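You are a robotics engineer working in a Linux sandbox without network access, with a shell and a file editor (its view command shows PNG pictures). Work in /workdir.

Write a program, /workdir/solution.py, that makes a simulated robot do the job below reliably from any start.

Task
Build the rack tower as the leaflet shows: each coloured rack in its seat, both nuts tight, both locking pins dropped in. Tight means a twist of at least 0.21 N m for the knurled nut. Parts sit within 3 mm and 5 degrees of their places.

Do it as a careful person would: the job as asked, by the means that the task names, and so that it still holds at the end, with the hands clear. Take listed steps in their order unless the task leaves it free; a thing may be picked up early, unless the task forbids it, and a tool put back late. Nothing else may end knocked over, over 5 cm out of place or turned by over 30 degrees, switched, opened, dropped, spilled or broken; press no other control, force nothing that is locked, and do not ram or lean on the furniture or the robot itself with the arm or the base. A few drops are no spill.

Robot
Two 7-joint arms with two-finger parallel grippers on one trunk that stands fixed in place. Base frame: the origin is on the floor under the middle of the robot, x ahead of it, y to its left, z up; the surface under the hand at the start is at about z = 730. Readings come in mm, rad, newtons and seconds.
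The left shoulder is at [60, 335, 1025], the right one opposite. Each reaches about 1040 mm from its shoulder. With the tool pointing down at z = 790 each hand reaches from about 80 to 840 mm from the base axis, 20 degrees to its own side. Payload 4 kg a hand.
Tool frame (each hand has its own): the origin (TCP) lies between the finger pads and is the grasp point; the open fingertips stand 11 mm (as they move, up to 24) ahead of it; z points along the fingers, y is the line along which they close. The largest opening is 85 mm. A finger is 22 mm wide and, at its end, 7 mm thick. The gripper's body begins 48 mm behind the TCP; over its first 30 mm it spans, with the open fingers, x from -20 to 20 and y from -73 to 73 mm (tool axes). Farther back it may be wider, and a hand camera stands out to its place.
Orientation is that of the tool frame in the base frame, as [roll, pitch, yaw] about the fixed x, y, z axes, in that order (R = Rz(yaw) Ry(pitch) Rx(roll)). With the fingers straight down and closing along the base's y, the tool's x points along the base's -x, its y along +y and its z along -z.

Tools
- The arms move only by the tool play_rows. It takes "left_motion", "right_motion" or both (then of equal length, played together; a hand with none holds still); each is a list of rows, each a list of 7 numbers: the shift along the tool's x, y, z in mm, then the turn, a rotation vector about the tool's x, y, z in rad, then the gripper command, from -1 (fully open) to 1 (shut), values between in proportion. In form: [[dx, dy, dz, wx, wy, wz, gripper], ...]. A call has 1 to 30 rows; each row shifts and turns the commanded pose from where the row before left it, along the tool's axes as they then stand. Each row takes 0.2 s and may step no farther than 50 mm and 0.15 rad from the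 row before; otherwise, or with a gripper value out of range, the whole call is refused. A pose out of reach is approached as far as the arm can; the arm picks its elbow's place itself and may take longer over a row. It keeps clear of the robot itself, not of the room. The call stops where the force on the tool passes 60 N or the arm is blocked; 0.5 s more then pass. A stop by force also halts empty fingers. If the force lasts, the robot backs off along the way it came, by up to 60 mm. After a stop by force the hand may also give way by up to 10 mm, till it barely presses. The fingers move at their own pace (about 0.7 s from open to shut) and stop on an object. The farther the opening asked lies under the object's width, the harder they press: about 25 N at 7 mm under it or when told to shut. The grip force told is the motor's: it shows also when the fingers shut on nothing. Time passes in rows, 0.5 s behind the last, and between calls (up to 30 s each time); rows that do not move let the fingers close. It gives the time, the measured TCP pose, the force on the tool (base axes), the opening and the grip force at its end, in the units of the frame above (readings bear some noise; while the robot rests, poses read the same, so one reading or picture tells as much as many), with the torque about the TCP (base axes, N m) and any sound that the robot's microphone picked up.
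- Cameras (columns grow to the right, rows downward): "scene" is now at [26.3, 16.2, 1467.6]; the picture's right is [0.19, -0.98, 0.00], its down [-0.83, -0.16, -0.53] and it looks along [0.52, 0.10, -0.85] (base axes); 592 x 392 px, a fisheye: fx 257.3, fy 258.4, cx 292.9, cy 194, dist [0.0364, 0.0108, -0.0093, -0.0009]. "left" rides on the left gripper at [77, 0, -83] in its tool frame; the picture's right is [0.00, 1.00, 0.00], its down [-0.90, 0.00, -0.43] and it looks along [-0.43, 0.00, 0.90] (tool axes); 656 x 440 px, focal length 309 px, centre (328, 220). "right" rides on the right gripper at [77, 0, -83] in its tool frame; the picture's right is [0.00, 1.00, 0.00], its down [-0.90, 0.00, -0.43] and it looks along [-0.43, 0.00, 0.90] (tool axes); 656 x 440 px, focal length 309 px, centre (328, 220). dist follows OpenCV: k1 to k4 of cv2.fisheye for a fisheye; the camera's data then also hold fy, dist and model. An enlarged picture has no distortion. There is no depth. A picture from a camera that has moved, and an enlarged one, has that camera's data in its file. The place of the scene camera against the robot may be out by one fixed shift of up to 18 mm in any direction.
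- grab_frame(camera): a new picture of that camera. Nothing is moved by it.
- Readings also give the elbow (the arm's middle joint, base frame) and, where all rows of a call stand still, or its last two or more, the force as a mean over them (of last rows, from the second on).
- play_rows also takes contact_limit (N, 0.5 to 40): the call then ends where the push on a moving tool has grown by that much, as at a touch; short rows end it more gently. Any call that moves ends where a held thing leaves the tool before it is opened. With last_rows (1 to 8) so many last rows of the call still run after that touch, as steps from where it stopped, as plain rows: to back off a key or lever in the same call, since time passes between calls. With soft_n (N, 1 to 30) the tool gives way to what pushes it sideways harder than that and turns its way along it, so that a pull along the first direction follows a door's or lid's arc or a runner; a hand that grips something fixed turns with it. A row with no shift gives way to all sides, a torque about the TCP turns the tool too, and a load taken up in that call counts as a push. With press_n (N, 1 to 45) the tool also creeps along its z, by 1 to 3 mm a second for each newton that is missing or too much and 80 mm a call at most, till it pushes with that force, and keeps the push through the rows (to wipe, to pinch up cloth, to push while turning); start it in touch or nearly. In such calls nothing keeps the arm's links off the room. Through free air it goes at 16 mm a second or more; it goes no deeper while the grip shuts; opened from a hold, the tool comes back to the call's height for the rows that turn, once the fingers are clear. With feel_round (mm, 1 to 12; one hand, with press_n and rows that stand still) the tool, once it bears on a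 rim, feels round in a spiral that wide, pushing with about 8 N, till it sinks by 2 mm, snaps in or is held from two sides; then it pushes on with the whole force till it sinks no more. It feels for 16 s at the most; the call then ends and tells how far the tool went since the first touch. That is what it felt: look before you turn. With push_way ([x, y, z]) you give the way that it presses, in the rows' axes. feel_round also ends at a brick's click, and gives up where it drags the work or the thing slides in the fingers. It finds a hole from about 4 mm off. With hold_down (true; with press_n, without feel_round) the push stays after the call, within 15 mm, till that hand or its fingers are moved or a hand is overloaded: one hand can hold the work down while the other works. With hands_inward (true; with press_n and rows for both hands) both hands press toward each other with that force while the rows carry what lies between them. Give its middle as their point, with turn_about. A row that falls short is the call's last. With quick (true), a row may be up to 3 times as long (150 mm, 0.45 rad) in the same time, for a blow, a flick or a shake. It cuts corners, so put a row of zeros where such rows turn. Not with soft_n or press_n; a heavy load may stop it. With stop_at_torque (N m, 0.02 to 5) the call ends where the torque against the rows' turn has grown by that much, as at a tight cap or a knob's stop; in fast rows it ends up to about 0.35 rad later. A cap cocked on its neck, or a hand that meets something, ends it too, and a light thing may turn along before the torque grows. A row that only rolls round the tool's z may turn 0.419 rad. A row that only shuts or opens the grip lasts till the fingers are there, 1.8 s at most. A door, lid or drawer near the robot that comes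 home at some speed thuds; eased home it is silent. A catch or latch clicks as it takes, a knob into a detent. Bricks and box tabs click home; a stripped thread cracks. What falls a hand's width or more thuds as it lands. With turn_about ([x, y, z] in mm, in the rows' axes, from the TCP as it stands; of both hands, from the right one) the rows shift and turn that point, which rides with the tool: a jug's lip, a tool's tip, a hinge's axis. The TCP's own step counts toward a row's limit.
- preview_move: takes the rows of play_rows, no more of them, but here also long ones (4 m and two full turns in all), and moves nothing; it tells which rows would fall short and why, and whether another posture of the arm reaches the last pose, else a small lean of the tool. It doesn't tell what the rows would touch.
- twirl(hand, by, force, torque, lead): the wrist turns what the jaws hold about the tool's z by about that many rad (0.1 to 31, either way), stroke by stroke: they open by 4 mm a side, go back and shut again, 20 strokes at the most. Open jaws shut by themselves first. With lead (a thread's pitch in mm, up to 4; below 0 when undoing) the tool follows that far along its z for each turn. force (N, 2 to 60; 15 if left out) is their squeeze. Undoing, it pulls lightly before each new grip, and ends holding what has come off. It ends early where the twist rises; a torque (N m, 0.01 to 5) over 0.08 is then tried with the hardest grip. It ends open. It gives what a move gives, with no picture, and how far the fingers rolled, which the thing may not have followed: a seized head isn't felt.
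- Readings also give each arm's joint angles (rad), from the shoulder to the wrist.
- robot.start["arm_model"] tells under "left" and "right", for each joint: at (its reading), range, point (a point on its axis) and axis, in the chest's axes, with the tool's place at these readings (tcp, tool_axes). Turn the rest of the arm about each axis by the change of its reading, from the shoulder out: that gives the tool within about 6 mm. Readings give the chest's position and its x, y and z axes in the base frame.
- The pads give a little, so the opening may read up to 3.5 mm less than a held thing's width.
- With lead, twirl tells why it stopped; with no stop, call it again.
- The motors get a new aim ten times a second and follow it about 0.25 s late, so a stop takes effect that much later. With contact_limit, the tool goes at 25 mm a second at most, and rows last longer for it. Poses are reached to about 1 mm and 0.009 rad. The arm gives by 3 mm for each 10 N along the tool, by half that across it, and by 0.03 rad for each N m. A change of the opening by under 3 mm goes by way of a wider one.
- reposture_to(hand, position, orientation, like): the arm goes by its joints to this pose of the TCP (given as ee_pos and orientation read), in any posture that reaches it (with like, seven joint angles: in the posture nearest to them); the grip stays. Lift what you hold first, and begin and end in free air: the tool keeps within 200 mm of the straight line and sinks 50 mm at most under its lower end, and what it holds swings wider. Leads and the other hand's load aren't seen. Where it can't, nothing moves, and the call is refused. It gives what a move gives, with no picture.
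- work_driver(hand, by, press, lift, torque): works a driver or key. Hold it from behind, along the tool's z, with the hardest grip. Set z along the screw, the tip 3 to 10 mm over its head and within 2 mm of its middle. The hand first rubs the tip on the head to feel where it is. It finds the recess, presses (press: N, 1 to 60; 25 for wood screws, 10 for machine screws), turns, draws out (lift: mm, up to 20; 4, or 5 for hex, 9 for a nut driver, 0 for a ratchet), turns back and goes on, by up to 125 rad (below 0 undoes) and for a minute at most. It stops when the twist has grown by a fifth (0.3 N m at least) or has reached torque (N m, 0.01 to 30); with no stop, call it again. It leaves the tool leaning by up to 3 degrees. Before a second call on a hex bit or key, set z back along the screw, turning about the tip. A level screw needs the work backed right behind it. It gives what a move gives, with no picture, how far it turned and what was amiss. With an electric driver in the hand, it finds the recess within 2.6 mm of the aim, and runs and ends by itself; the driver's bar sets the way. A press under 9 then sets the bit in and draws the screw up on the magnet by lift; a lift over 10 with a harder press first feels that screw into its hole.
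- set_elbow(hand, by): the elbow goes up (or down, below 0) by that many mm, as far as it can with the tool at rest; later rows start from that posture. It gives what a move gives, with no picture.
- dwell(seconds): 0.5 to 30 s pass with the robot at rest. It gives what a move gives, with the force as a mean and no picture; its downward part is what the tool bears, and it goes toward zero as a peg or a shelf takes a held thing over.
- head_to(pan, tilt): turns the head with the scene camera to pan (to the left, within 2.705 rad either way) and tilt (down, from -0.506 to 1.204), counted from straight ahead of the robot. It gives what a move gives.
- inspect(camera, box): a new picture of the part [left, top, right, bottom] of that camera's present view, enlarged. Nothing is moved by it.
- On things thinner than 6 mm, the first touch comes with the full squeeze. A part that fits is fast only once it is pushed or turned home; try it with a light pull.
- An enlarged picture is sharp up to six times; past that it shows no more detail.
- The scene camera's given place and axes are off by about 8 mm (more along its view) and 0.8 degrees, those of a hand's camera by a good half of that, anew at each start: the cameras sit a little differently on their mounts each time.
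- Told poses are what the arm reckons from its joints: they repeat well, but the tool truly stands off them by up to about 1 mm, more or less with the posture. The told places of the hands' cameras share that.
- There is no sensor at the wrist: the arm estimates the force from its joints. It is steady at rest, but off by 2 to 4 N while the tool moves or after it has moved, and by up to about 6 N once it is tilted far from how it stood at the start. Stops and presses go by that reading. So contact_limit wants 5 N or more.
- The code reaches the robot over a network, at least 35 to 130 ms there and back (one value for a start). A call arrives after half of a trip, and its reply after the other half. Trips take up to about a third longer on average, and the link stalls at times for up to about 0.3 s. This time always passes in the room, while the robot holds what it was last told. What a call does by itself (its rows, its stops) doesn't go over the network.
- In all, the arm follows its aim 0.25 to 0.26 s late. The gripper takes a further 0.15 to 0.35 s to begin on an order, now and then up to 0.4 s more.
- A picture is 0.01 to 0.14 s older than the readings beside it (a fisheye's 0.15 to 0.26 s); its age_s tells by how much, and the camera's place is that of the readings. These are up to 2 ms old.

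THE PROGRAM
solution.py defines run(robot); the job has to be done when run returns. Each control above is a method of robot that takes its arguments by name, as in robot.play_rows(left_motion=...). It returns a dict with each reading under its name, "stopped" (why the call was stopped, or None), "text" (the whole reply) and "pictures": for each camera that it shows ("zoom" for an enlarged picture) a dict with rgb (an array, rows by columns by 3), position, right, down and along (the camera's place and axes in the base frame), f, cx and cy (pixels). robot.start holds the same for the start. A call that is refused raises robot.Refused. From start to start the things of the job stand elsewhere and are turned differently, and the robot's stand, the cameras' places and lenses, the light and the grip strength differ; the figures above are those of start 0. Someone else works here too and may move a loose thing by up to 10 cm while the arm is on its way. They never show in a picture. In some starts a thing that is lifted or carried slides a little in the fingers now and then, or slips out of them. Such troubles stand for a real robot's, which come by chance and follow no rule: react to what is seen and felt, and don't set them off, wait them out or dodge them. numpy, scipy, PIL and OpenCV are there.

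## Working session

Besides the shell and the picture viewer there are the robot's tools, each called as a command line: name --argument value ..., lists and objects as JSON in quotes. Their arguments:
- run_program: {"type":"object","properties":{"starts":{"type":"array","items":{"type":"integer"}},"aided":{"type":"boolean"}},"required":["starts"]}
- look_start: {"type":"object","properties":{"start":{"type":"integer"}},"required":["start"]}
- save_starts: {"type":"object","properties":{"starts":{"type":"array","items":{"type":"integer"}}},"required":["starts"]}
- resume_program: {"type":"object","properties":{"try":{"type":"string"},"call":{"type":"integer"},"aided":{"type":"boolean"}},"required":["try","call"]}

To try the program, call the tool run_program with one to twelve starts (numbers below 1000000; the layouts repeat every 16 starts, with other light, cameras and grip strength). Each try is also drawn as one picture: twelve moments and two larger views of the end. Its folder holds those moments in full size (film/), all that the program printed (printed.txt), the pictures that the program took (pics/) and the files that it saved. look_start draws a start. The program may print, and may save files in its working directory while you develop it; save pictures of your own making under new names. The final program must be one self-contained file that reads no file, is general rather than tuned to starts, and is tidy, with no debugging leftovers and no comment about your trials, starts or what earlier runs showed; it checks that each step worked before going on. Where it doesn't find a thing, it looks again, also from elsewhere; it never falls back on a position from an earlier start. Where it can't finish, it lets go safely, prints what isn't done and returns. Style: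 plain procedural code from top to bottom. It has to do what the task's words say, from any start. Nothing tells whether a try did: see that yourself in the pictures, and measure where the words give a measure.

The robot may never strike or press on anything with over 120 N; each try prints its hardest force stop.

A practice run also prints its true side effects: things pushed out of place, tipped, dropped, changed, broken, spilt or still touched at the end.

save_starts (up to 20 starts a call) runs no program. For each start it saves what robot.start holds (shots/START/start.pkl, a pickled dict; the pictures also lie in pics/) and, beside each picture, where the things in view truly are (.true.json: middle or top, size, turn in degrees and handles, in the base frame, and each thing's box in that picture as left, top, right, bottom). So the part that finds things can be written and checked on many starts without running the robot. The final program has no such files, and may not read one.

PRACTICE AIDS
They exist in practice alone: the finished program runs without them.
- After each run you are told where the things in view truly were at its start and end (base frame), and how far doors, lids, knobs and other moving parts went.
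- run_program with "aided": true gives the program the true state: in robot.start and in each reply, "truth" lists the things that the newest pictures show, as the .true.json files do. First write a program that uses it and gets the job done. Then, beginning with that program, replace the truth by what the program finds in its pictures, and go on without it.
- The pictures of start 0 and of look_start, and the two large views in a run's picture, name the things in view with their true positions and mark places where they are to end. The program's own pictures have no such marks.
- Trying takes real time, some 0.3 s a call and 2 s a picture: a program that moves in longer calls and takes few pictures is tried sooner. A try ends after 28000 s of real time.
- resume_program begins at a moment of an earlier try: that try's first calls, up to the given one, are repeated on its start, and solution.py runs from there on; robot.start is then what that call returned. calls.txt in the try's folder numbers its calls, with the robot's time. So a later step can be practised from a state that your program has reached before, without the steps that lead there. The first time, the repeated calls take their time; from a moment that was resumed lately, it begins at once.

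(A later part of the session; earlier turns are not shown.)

View /workdir/runs/014_start5/film.png

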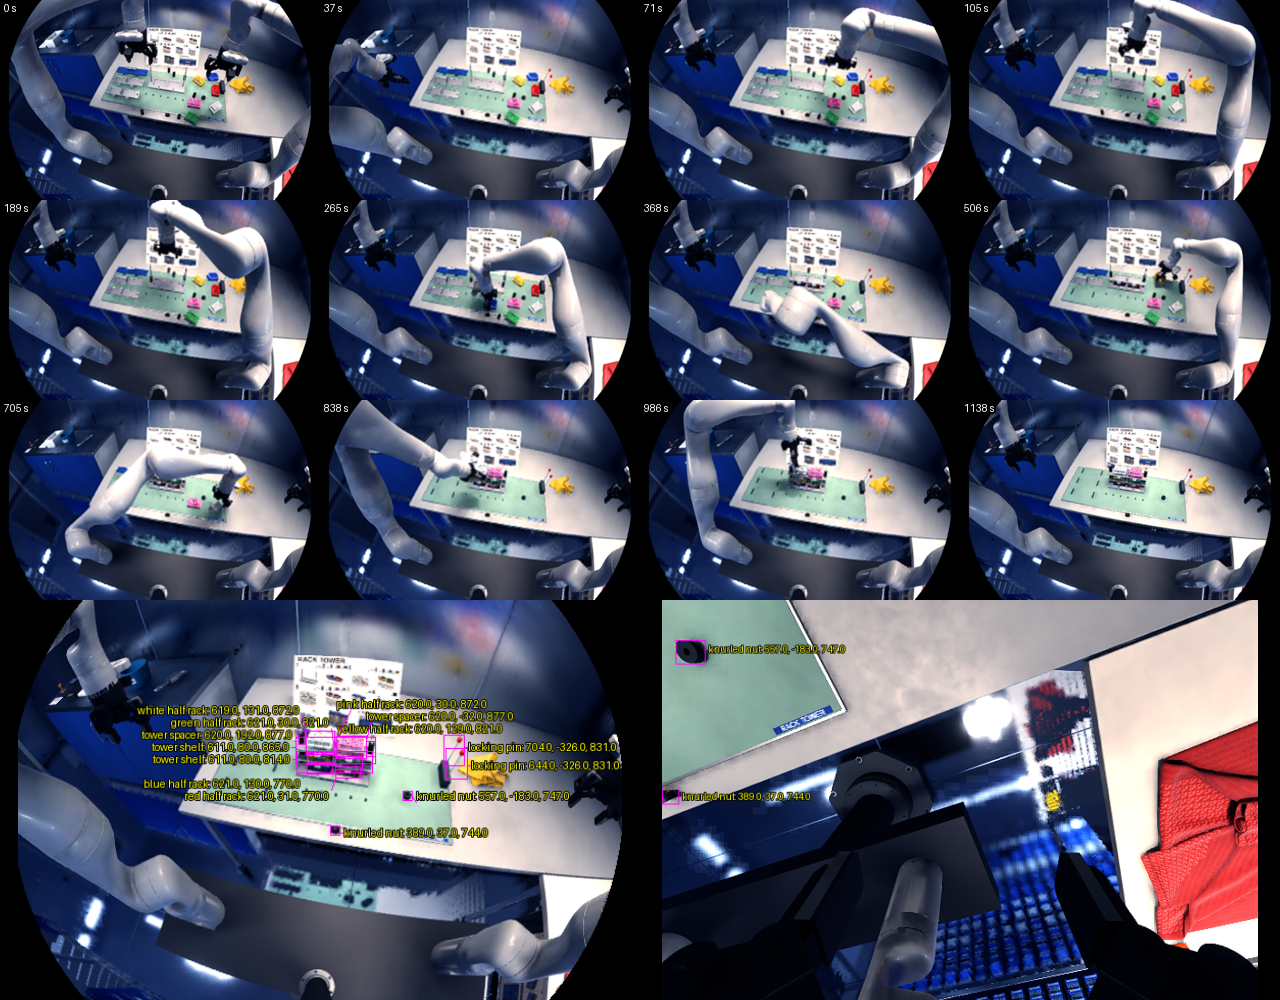

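```bash
cd /workdir && ls && wc -l src/* && cat src/a_head* src/b_shapes*
```

```text
dev
pics
runs
shots
solution.py
src
start0
view
   76 src/a_head.py
  167 src/b_shapes.py
  205 src/c_vision.py
   78 src/d_arms.py
  401 src/e_find.py
  235 src/f_plan.py
  155 src/g_move.py
  503 src/h_job.py
 1820 total
"""Build the rack tower of the leaflet with two arms and their hand cameras.

Lengths are in mm, angles in rad, and poses are 4 x 4 matrices in the base frame.
A part's own frame lies under its middle, with the axes it has in the finished
tower: x away from the robot, y along the plates, z up.
"""
from contextlib import suppress
from functools import cache
from itertools import product
from types import SimpleNamespace

import cv2
import numpy as np
from scipy.optimize import linear_sum_assignment, linprog
from scipy.spatial.transform import Rotation

inv = np.linalg.inv
norm = np.linalg.norm
rad = np.radians


# ------------------------------------------------------------------ poses

def frame(place=(0, 0, 0), axes=np.eye(3)):
    pose = np.eye(4)
    pose[:3, :3], pose[:3, 3] = axes, place
    return pose


def shift(x=0.0, y=0.0, z=0.0):
    return frame((x, y, z))


def turn(axis, angle):
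    i, j = {"x": (1, 2), "y": (2, 0), "z": (0, 1)}[axis]
    pose = np.eye(4)
    pose[i, i] = pose[j, j] = np.cos(angle)
    pose[j, i], pose[i, j] = np.sin(angle), -np.sin(angle)
    return pose


def small(step):
    """The pose of a shift and a rotation vector."""
    return frame(step[:3], cv2.Rodrigues(np.asarray(step[3:], float))[0])


def rotation_vector(axes):
    return Rotation.from_matrix(axes[:3, :3]).as_rotvec()


def step_of(pose):
    return np.r_[pose[:3, 3], rotation_vector(pose)]


def place_of(pose, points):
    return np.asarray(points) @ pose[:3, :3].T + pose[:3, 3]


def apart(a, b):
    """Distance and angle between two poses."""
    return norm(a[:3, 3] - b[:3, 3]), norm(rotation_vector(a[:3, :3].T @ b[:3, :3]))


def lean_of(pose):
    return np.arccos(np.clip(pose[2, 2], -1, 1))


def slanted(pose):
    """Whether a thing neither stands nor lies flat."""
    return abs(np.sin(2 * lean_of(pose))) > 0.5


def yaw_of(pose):
    return np.arctan2(pose[1, 0] - pose[0, 1], pose[0, 0] + pose[1, 1])


# ------------------------------------------------------------------ shapes

BOTH = (1, -1)


def box(x, y, z):
    """A solid from its ranges: middle, half sizes, and 0 for a box or 1 for an upright cylinder."""
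    low, high = np.sort(np.array([x, y, z], float)).T
    return [*(low + high) / 2, *(high - low) / 2, 0]


def cylinder(x, y, radius, z):
    return [x, y, (z[0] + z[1]) / 2, radius, radius, (z[1] - z[0]) / 2, 1]


def line(a, b, pitch):
    """Edge points from a to b, each with its direction."""
    a, b = np.array(a, float), np.array(b, float)
    count = max(1, int(round(norm(b - a) / pitch)))
    points = a + (b - a) * (np.arange(count)[:, None] + 0.5) / count
    return np.hstack([points, np.tile((b - a) / norm(b - a), (count, 1))])


def circle(x, y, z, radius, count):
    angle = (np.arange(count) + 0.5) * 2 * np.pi / count
    c, s = np.cos(angle), np.sin(angle)
    return np.column_stack([x + radius * c, y + radius * s, z + 0 * c, -s, c, 0 * c])


def rectangle(x, y, z, pitch=4):
    """The edge points of a level rectangle, without its rounded corners."""
    return np.vstack([line((x[0] + 2, v, z), (x[1] - 2, v, z), pitch) for v in y]
                     + [line((u, y[0] + 2, z), (u, y[1] - 2, z), pitch) for u in x])


def surface(solids, pitch):
    """Points spread over the faces of solids."""
    points = []
    for row in solids:
        steps = [np.linspace(-1, 1, int(np.ceil(2 * half / pitch)) + 1) for half in row[3:6]]
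        unit = np.stack(np.meshgrid(*steps), -1).reshape(-1, 3)
        unit = unit[np.abs(unit).max(1) == 1]
        if row[6]:
            unit[:, :2] *= (np.abs(unit[:, :2]).max(1) / (norm(unit[:, :2], axis=1) + 1e-9))[:, None]
        points.append(row[:3] + unit * row[3:6])
    return np.vstack(points)


def make_model(solids, marks=(), paint=None, plain=0):
    """A part: its solids, and as edges the marks and the rims of all solids but the first plain ones."""
    solids = np.array(solids, float)
    edges = [np.zeros((0, 6))] + list(marks)
    for row in solids[plain:]:
        if not row[6]:
            x, y, z = np.column_stack([row[:3] - row[3:6], row[:3] + row[3:6]])
            edges += [rectangle(x, y, z[1]), rectangle(x, y, z[0], 8)]
    low, high = (solids[:, :3] - solids[:, 3:6]).min(0), (solids[:, :3] + solids[:, 3:6]).max(0)
    return {"solids": solids, "edges": np.vstack(edges), "paint": paint, "middle": (low + high) / 2,
            "skin": surface(solids, 5), "cylinders": [row for row in solids[plain:] if row[6]]}


def finger_tip(opening):
    """How far the fingertips stand ahead of the TCP."""
    return 24.4 - 13.4 * (opening / 85) ** 2.3


def gripper_solids(opening, margin=0.0):
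    """The gripper in the tool frame; the first FINGER_SOLIDS are those that its own camera sees."""
    tip, gap = finger_tip(opening), opening / 2
    solids = [box((-16, 16), (-22, 22), (-90, -48))]
    for s in (-1, 1):
        solids += [box((-11, 11), (s * gap, s * (gap + 7)), (tip - 38, tip)),
                   box((-7.5, 7.5), (s * (gap + 7), s * (gap + 13)), (tip - 38, tip - 6)),
                   box((-14, 14), (s * (gap + 1), s * (gap + 19)), (tip - 52, tip - 34)),
                   box((-10, 10), (s * (gap + 19), s * (gap + 32)), (tip - 58, tip - 40)),
                   box((-20, 20), (s * (0.6 * gap + 2), s * (gap + 14)), (tip - 68, tip - 44)),
                   box((-20, 20), (s * (0.2 * gap + 3), s * (0.6 * gap + 18)), (-88, tip - 62)),
                   box((-9, 9), (s * (gap + 14), s * (53 + 0.48 * gap)), (tip - 75, tip - 52)),
                   box((-12, 12), (s * 30, s * (65 + 0.2 * gap)), (-100, tip - 72))]
    solids += [box((66, 103), (-21, 21), (-122, -85)), box((35, 70), (-12, 12), (-134, -104)),
               box((35, 86), (-46, 46), (-171, -143)), box((-58, -27), (-21, 21), (-125, -84)),
               cylinder(0, 0, 40, (-350, -100))]
    solids = np.array(solids)
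    solids[:, 3:6] += margin
    return solids


FINGER_SOLIDS = 17
OPEN_PADS = make_model(
    [box((-11, 11), (s * 42.6, s * 49.6), (-27, 11)) for s in BOTH],
    [line((x, s * y, -25), (x, s * y, 7), 3) for s in BOTH for x, y in ((11, 42.6), (11, 49.6), (-11, 42.6))]
    + [line((11, s * 44, -27), (11, s * 48.5, -27), 1.5) for s in BOTH]
    + [line((-8, s * 42.6, 11), (8, s * 42.6, 11), 3) for s in BOTH], plain=2)


# ------------------------------------------------------------------ the kit

TABLE_Z, MAT, RESTS = 730, 8, 16
ROD_Y, ROD_TOP, SEAT_Y, PIN_X = 112, 181.7, 50, -38
BASE_TOP, SHELF, TOP_PLATE, SPACER = 16, 9, 8, 42
POCKETS = (6, 4, 4)


def plate(thickness, solids, marks, handle):
    """A plate with its two tabs, four holes and a handle."""
    tabs = [box((-47.5, -29.7), (s * 39, s * 61), (0.5, thickness)) for s in BOTH]
    top = thickness - 0.3
    marks = marks + [rectangle((-29.7, 29.7), (-124.8, 124.8), top), rectangle((-29.7, 29.7), (-124.8, 124.8), 0.5, 9)]
    for s in BOTH:
        marks += [circle(0, s * ROD_Y, thickness, 4.7, 16), circle(PIN_X, s * SEAT_Y, thickness, 4.2, 12),
                  line((-47.4, s * 41, top), (-47.4, s * 59, top), 3),
                  line((-45.5, s * 39, top), (-31, s * 39, top), 3), line((-45.5, s * 61, top), (-31, s * 61, top), 3)]
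    marks = np.vstack(marks)
    under_tab = (np.abs(marks[:, 0] + 29.7) < 0.1) & (np.abs(np.abs(marks[:, 1]) - SEAT_Y) < 11)
    return make_model(solids + tabs + [handle], [marks[~under_tab]], plain=len(solids) + 2)


MODELS = {
    "base": make_model(
        [box((-51.9, 51.9), (-127.9, 127.9), (0.5, 15.7))] + [cylinder(0, s * ROD_Y, 3.6, (16, ROD_TOP)) for s in BOTH],
        [rectangle((-29.5, 29.5), (s * 6, s * 93.9), 15.6) for s in BOTH]
        + [circle(PIN_X, s * SEAT_Y, 15.7, 4.85, 16) for s in BOTH]),
    "shelf": plate(
        SHELF,
        [box((-29.7, 29.7), y, (0.5, z)) for y, z in (((-124.8, 124.8), 5), ((-7, 7), 9), ((93, 124.8), 9),
                                                    ((-124.8, -93), 9))]
        + [box((s * 27.8, s * 29.7), (-93, 93), (5, 8.5)) for s in BOTH],
        [rectangle((-27.3, 27.3), (s * 8, s * 92), 5.2) for s in BOTH]
        + [line((-26, s * y, 9), (26, s * y, 9), 4) for s in BOTH for y in (6.3, 93.6)],
        box((-21.5, 21.5), (-2.5, 2.5), (9, 35))),
    "top plate": plate(
        TOP_PLATE,
        [box((-29.7, 29.7), (-124.8, 124.8), (0.5, 8))] + [cylinder(0, s * 33, 4.5, (8, 29)) for s in BOTH],
        [], box((-5, 5), (-40, 40), (29, 39.5))),
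    "rack": make_model(
        [box((-22, 22), (-35.5, 35.5), (24, 43.5)), box((-26.3, 26.3), (-40.8, 40.8), (0.5, 23.5))],
        [circle(9 * i - 18, 9 * j - 31.5, 44, 4.1, 8) for i in range(5) for j in range(8)], "bright", plain=1),
    "spacer": make_model([cylinder(0, 0, 10.15, (0, SPACER))], paint="dark"),
    "nut": make_model([cylinder(0, 0, 8.7, (0, 5)), cylinder(0, 0, 15, (5, 18))], paint="dark", plain=1),
    "pin": make_model([cylinder(0, 0, 7.9, (162, 176)), cylinder(0, 0, 2.5, (0, 162))], paint="red"),
    "leaflet": make_model(
        [box((0, 3), (-210, 210), (6, 303))],
        [line((0, -210, z), (0, 210, z), 12) for z in (6, 14, 101, 189)]
        + [line((0, y, low), (0, y, high), 6) for y, low, high in
           ((210, 6, 290), (-210, 6, 290), (100, 14, 276), (0, 101, 276), (-100, 101, 276), (-50, 14, 101))], plain=1)}

# In the fingers, from close by, the bores show, and of a rack its end with the last row of tubes.
END_TUBES = [(9 * i - 18, s * 31.5) for i in range(5) for s in BOTH]
HELD_MODELS = dict(
    MODELS,
    spacer=make_model([cylinder(0, 0, 9.9, (0, SPACER))],
                      [circle(0, 0, z, radius, 24) for z in (0, SPACER) for radius in (5.6, 9.7)]),
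    nut=make_model([cylinder(0, 0, 14.75, (4.8, 18))], [circle(0, 0, 18, 4.35, 12), circle(0, 0, 18, 14.55, 16)]),
    rack=make_model(
        [box((-26, 26), (-40.9, 40.9), (0, 23)), box((-21, 21), (-27, 27), (23, 43.5))]
        + [cylinder(x, y, 4, (23, 43.9)) for x, y in END_TUBES],
        [circle(x, y, z, 3.9, 10) for x, y in END_TUBES for z in (24.2, 37.5, 43.9)]
        + [line((a * 25.8, b * 40.9, 2), (a * 25.8, b * 40.9, 22), 2) for a in BOTH for b in BOTH]
        + [rectangle((-25.8, 25.8), (-40.9, 40.9), z, pitch) for z, pitch in ((0, 2), (23, 4))], plain=12))

ROUND = ("spacer", "nut", "pin")

# The mat that the base is fixed on, in the base's frame, with its pegs, plate rests and pin holder.
MAT_X, MAT_Y = (-212, 122), (-425, 425)
BOARD = np.array([box(MAT_X, MAT_Y, (-MAT, 0)), box((4, 105), (-419, -391), (0, 43))]
                 + [cylinder(-105, y, 3, (0, 11)) for y in range(-125, 126, 50)]
                 + [box((x - 23, x + 23), (y - 4, y + 4), (0, 8)) for x in (-130, -25, 80) for y in (212, 368)])
```

```bash
cd /workdir && cat src/c_vision* src/d_arms*
```

```text
# ------------------------------------------------------------------ solids in space

def solids_at(placed):
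    """One table of the solids of all (solids, pose) pairs: axes, middles, half sizes, roundness."""
    rows = np.vstack([solids for solids, _ in placed])
    axes = np.concatenate([np.tile(pose[:3, :3], (len(solids), 1, 1)) for solids, pose in placed])
    middles = np.vstack([place_of(pose, solids[:, :3]) for solids, pose in placed])
    return axes, middles, rows[:, 3:6], rows[:, 6] > 0


def crossings(points, ends, table):
    """Where the ways from the points to the ends enter and leave each solid, as shares of the way."""
    axes, middles, half, is_round = table
    half = half[:, None]
    start = (points - middles[:, None]) @ axes
    way = (ends - middles[:, None]) @ axes - start + 1e-9
    low, high = (-half - start) / way, (half - start) / way
    enter, leave = np.minimum(low, high).max(2), np.maximum(low, high).min(2)
    a, b = (way[..., :2] ** 2).sum(2), (way * start)[..., :2].sum(2)
    root = np.sqrt(np.maximum(b * b - a * ((start[..., :2] ** 2).sum(2) - half[..., 0] ** 2), 0))
    return (np.where(is_round[:, None], np.maximum(enter, (-b - root) / a), enter),
            np.where(is_round[:, None], np.minimum(leave, (-b + root) / a), leave))


def hidden(points, eye, table):
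    """Which points have a solid between them and the eye."""
    axes, middles, half, is_round = table
    centre = points.mean(0)
    ray = centre - eye
    along = np.clip((middles - eye) @ ray / (ray @ ray), 0, 1)
    near = (norm(eye + along[:, None] * ray - middles, axis=1)
            < norm(half, axis=1) + along * norm(points - centre, axis=1).max() + 30)
    enter, leave = crossings(points, eye, (axes[near], middles[near], half[near] - 0.3, is_round[near]))
    return (np.minimum(leave, 1) > np.maximum(enter, 0)).any(0)


def distances(points, table):
    """The distance of each point from the nearest solid, below 0 inside it."""
    axes, middles, half, is_round = table
    out = np.abs((points - middles[:, None]) @ axes)
    radial = np.hypot(out[is_round, :, 0], out[is_round, :, 1])
    out[is_round, :, 0] = out[is_round, :, 1] = radial
    out -= half[:, None]
    out[is_round, :, 1] = np.minimum(out[is_round, :, 1], 0)
    return (norm(np.maximum(out, 0), axis=2) + np.minimum(out.max(2), 0)).min(0)


def heights_over(spots, table, ground):
    """How high the solids stand over the given x, y places."""
    count = len(spots)
    enter, leave = crossings(np.column_stack([spots, np.full(count, ground + 1000.0)]),
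                             np.column_stack([spots, np.full(count, float(ground))]), table)
    return ground + 1000 * np.maximum((1 - enter) * (leave > enter), 0).max(0)


# ------------------------------------------------------------------ pictures and edges

def make_view(picture, hand, tool, opening):
    """A picture with its camera, its colour gradients and the gripper that is in its way."""
    rgb = picture["rgb"].astype(np.float32)
    tone = cv2.GaussianBlur(np.sqrt(rgb + 4), (0, 0), 0.8)
    axes = np.column_stack([picture["right"], picture["down"], picture["along"]])
    told = frame(picture["position"], Rotation.from_matrix(axes).as_matrix())
    return {"rgb": rgb, "tone": tone, "told": told, "camera": told, "hand": hand, "tool": tool,
            "f": picture["f"], "centre": np.array([picture["cx"], picture["cy"]]) - 0.5,
            "gx": cv2.Sobel(tone, cv2.CV_32F, 1, 0, scale=1 / 8),
            "gy": cv2.Sobel(tone, cv2.CV_32F, 0, 1, scale=1 / 8),
            "gripper": (gripper_solids(opening, 1.5)[:FINGER_SOLIDS], tool)}


def pixels(view, points):
    """Pixels of points that are given in the camera's frame."""
    return view["f"] * points[..., :2] / np.maximum(points[..., 2:], 1) + view["centre"]


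def project(view, points):
    return pixels(view, place_of(inv(view["camera"]), points))


def in_picture(view, uv, border=3):
    height, width = view["rgb"].shape[:2]
    return ((uv > border) & (uv < (width - 1 - border, height - 1 - border))).all(-1)


def sample(image, uv):
    grid = uv.astype(np.float32).reshape(uv.shape[0], -1, 2)
    values = cv2.remap(image, grid, None, cv2.INTER_LINEAR, borderMode=cv2.BORDER_REPLICATE)
    return values.reshape(uv.shape[:-1] + image.shape[2:])


def outline(model, eye):
    """Points and directions of a model's edges, with the contours of its cylinders seen from the eye."""
    edges = [model["edges"]]
    for x, y, z, radius, _, half, _ in model["cylinders"]:
        to_eye = eye - (x, y, z)
        bearing = np.arctan2(to_eye[1], to_eye[0])
        spread = np.arccos(min(1.0, radius / (np.hypot(*to_eye[:2]) + 1e-9)))
        for angle in (bearing - spread, bearing + spread)[:2 * (spread > 0.1)]:
            foot = np.array([x + radius * np.cos(angle), y + radius * np.sin(angle), z])
            edges.append(line(foot - (0, 0, half - 1), foot + (0, 0, half - 1), 2 + half / 40))
        for end in (-1, 1):
            rim = circle(x, y, z + end * (half - 0.2), radius - 0.2, 32)
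            faces_eye = ((rim[:, :2] - (x, y)) @ to_eye[:2]) > (radius - 0.2) ** 2
            edges.append(rim[faces_eye != (end * to_eye[2] > half)])
    return np.vstack(edges)


def seen_edges(model, pose, view, others):
    """The edge points of a model that a view shows, with their pixels, normals and pixels per mm."""
    eye = view["camera"][:3, 3]
    edges = outline(model, place_of(inv(pose), eye))
    to_camera = inv(view["camera"]) @ pose
    points = place_of(to_camera, edges[:, :3])
    uv = pixels(view, points)
    way = pixels(view, points + 0.2 * edges[:, 3:] @ to_camera[:3, :3].T) - uv
    scale = view["f"] / np.maximum(points[:, 2], 1)
    keep = in_picture(view, uv) & (points[:, 2] > 20) & (norm(way, axis=1) > 0.02 * scale)
    if keep.any():
        table = solids_at([(model["solids"], pose), view["gripper"]] + others)
        keep[keep] = ~hidden(place_of(pose, edges[keep, :3]), eye, table)
    normal = way[keep, ::-1] * (1, -1) / norm(way[keep], axis=1, keepdims=True)
    if model["paint"] == "dark":
        outward = uv[keep] - pixels(view, place_of(to_camera, model["middle"]))
        normal *= np.sign((normal * outward).sum(1, keepdims=True))
    return edges[keep, :3], uv[keep], normal, scale[keep]


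def edge_profiles(view, uv, normal, offsets, dark):
    """The strength of edges that run across each normal, at the offsets along it."""
    spots = uv[:, None] + normal[:, None] * offsets[..., None]
    gx, gy = sample(view["gx"], spots), sample(view["gy"], spots)
    nx, ny = normal[:, None, :1], normal[:, None, 1:]
    across, along = gx * nx + gy * ny, gy * nx - gx * ny
    strength = across.sum(2) / np.sqrt(3) if dark else norm(across, axis=2)
    return np.maximum(strength - 0.7 * norm(along, axis=2), 0)


def match_edges(model, pose, view, others, reach):
    """For each visible edge point, the likeliest edge in the picture within reach (mm)."""
    points, uv, normal, scale = seen_edges(model, pose, view, others)
    if len(points) < 6:
        return None
    span = max(reach * np.median(scale), 1.5)
    step = max(0.5, span / 16)
    offsets = np.arange(-np.ceil(span / step) - 1, np.ceil(span / step) + 2) * step
    strength = edge_profiles(view, uv, normal, offsets, model["paint"] == "dark")
    before, at, after = strength[:, :-2], strength[:, 1:-1], strength[:, 2:]
    merit = np.sqrt(at) * (at >= before) * (at > after) * np.exp(-(offsets[1:-1] / span) ** 2)
    best = np.arange(len(points)), merit.argmax(1)
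    bend = np.minimum(before[best] - 2 * at[best] + after[best], -1e-6)
    offset = offsets[1:-1][best[1]] + step * np.clip((before[best] - after[best]) / bend / 2, -1, 1)
    offset += 0.4 * (model["paint"] == "dark")
    weight = np.clip((at[best] - 0.08) / 0.4, 0, 1) * (merit[best] > 0)
    return {"view": view, "points": points, "normal": normal, "scale": scale, "weight": weight,
            "target": uv + normal * offset[:, None], "offset": offset}


def solve(matches, relation, x, sigma, noise):
    """Robust least squares for x, where relation(x) gives each match's model in its camera's frame."""
    def errors(x):
        return np.concatenate([
            ((pixels(m["view"], place_of(pose, m["points"])) - m["target"]) * m["normal"]).sum(1) / m["scale"]
            for m, pose in zip(matches, relation(x))])

    weight = np.concatenate([m["weight"] * min(1, 60 / len(m["weight"])) for m in matches])
    noise = np.maximum(noise, np.concatenate([0.3 / m["scale"] for m in matches]))
    error = errors(x)
    probe = np.minimum(sigma, 1) * 1e-3
    slope = np.column_stack([(errors(x + step) - error) / step.sum() for step in np.diag(probe)])
    change = np.zeros(len(x))
    for _ in range(5):
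        pull = slope.T * (weight / noise ** 2 / (1 + ((error + slope @ change) / noise / 2) ** 2) ** 2)
        change = np.linalg.solve(pull @ slope + np.diag(sigma ** -2.0), -pull @ error - x / sigma ** 2)
    return x + change


def support(model, pose, views, others):
    """The share of a model's visible edge points that lie on an edge, and how many points that is."""
    hits = count = 0
    for view in views:
        match = match_edges(model, pose, view, others, 1.2)
        if match:
            hits += (match["weight"] * (np.abs(match["offset"]) < np.maximum(1, 0.7 * match["scale"]))).sum()
            count += len(match["weight"])
    return hits / (count + 10), count


def fit(model, pose, views, others, sigma, reaches, pivot=None, x=np.zeros(6)):
    """Move a model from a guessed pose onto the edges in the views; sigma is the guess's doubt about the pivot."""
    if pivot is None:
        pivot = frame(place_of(pose, model["middle"]))
    sigma = np.array(sigma, float)

    def moved(x):
        return pivot @ small(x) @ inv(pivot) @ pose

    for reach in reaches:
        matches = [m for m in (match_edges(model, moved(x), v, others, reach) for v in views) if m]
        if not matches:
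            break
        to_cameras = [inv(m["view"]["camera"]) for m in matches]
        x = solve(matches, lambda x: np.array(to_cameras) @ moved(x), x, sigma, reach / 4)
    return moved(x)


# ------------------------------------------------------------------ the arms' reach

HANDS = ("left", "right")
SIDE = {"left": 1, "right": -1}
SIGNS = {"left": np.array([-1, 1, 1, 1, 1, 1, 1]), "right": np.array([1, 1, -1, 1, -1, 1, -1])}
# The forearm could roll farther, but the wrist would then flip over.
LIMITS = np.array([3.05, 2.2, 3.05, 2.53, 2.2, 2.04, 3.05])
UPPER_ARM, FOREARM, WRIST = 420.7, 314.4, 309.5
FULL_SPAN, EASY_SPAN = 731, 724
EFFORTS = np.array([1, 1, 1, 1, 1.6, 1, 0.25])
SWIVELS = rad([0, 15, -15, 30, -30, 45, -45, 60, -60])


def shoulder(hand):
    return np.array([60, 335.4 * SIDE[hand], 1024.8])


def pointing(place, bearing, lean=0.0):
    """A tool that points down, its camera toward the bearing; a lean above 0 lifts the camera."""
    return frame(place) @ turn("z", bearing) @ turn("y", -lean) @ turn("x", np.pi)


def tool_at(hand, joints):
    pose = frame(shoulder(hand))
    for angle, axis, length in zip(joints * SIGNS[hand], "zyzyzyz", (0, UPPER_ARM, 0, FOREARM, 0, WRIST, 0)):
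        pose = pose @ turn(axis, angle) @ shift(z=length)
    return pose @ turn("z", np.pi)


def turns(axis, angles):
    i, j = {"y": (2, 0), "z": (0, 1)}[axis]
    axes = np.zeros(np.shape(angles) + (3, 3)) + np.eye(3)
    axes[..., i, i] = axes[..., j, j] = np.cos(angles)
    axes[..., j, i], axes[..., i, j] = np.sin(angles), -np.sin(angles)
    return axes


def three_joints(axes, sign):
    """The angles about z, y and z that make up a rotation, the middle one with the given sign."""
    return np.stack([np.arctan2(sign * axes[..., 1, 2], sign * axes[..., 0, 2]),
                     sign * np.arccos(np.clip(axes[..., 2, 2], -1, 1)),
                     np.arctan2(sign * axes[..., 2, 1], -sign * axes[..., 2, 0])], -1)


def postures(hand, tools, near=None):
    """For each tool pose the easiest joint angles, and their strain, which is infinite out of reach."""
    tools = np.asarray(tools)
    wrist = tools[:, :3, 3] - WRIST * tools[:, :3, 2] - shoulder(hand)
    span = norm(wrist, axis=1)
    bend = np.arccos(np.clip((span ** 2 - UPPER_ARM ** 2 - FOREARM ** 2) / (2 * UPPER_ARM * FOREARM), -1, 1))
    inner = np.arctan2(FOREARM * np.sin(bend), UPPER_ARM + FOREARM * np.cos(bend))
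    upper = (turns("z", np.arctan2(wrist[:, 1], wrist[:, 0])) @ turns("y", np.arccos(wrist[:, 2] / span))
             @ turns("z", SWIVELS[:, None]) @ turns("y", -inner))
    rest = (upper @ turns("y", bend)).swapaxes(-1, -2) @ tools[:, :3, :3] @ turns("z", np.pi)
    elbow = np.broadcast_to(bend[:, None], upper.shape[:2] + (1,))
    joints = np.concatenate([np.concatenate([three_joints(upper, a), elbow, three_joints(rest, b)], -1)
                             for a in (1, -1) for b in (1, -1)]) * SIGNS[hand]
    room = LIMITS - np.abs(joints)
    strain = ((np.maximum(0.5 - room, 0) ** 2).sum(-1) * 8 + np.tile(SWIVELS, 4)[:, None] ** 2
              + 0.3 * joints[..., 2] ** 2 + 0.15 * joints[..., 4] ** 2 + np.maximum(span - 700, 0) / 30)
    beyond = (room.min(-1) < 0.1) | (span > FULL_SPAN) | (wrist[:, 0] < 90)
    choice = strain + 100 * beyond + (0 if near is None else 0.6 * (np.abs(joints - near) * EFFORTS).max(-1))
    strain[beyond] = np.inf
    best = choice.argmin(0), np.arange(len(tools))
    return joints[best], strain[best]


def within_reach(hand, tool):
    """A tool pose, drawn level toward the shoulder if the arm would be stretched too far."""
    wrist = tool[:3, 3] - WRIST * tool[:3, 2] - shoulder(hand)
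    share = np.sqrt(max(EASY_SPAN ** 2 - wrist[2] ** 2, 0)) / norm(wrist[:2])
    return shift(*min(share - 1, 0) * wrist[:2]) @ tool


def posture(hand, tool, near=None):
    return postures(hand, [tool], near)[0][0]
```

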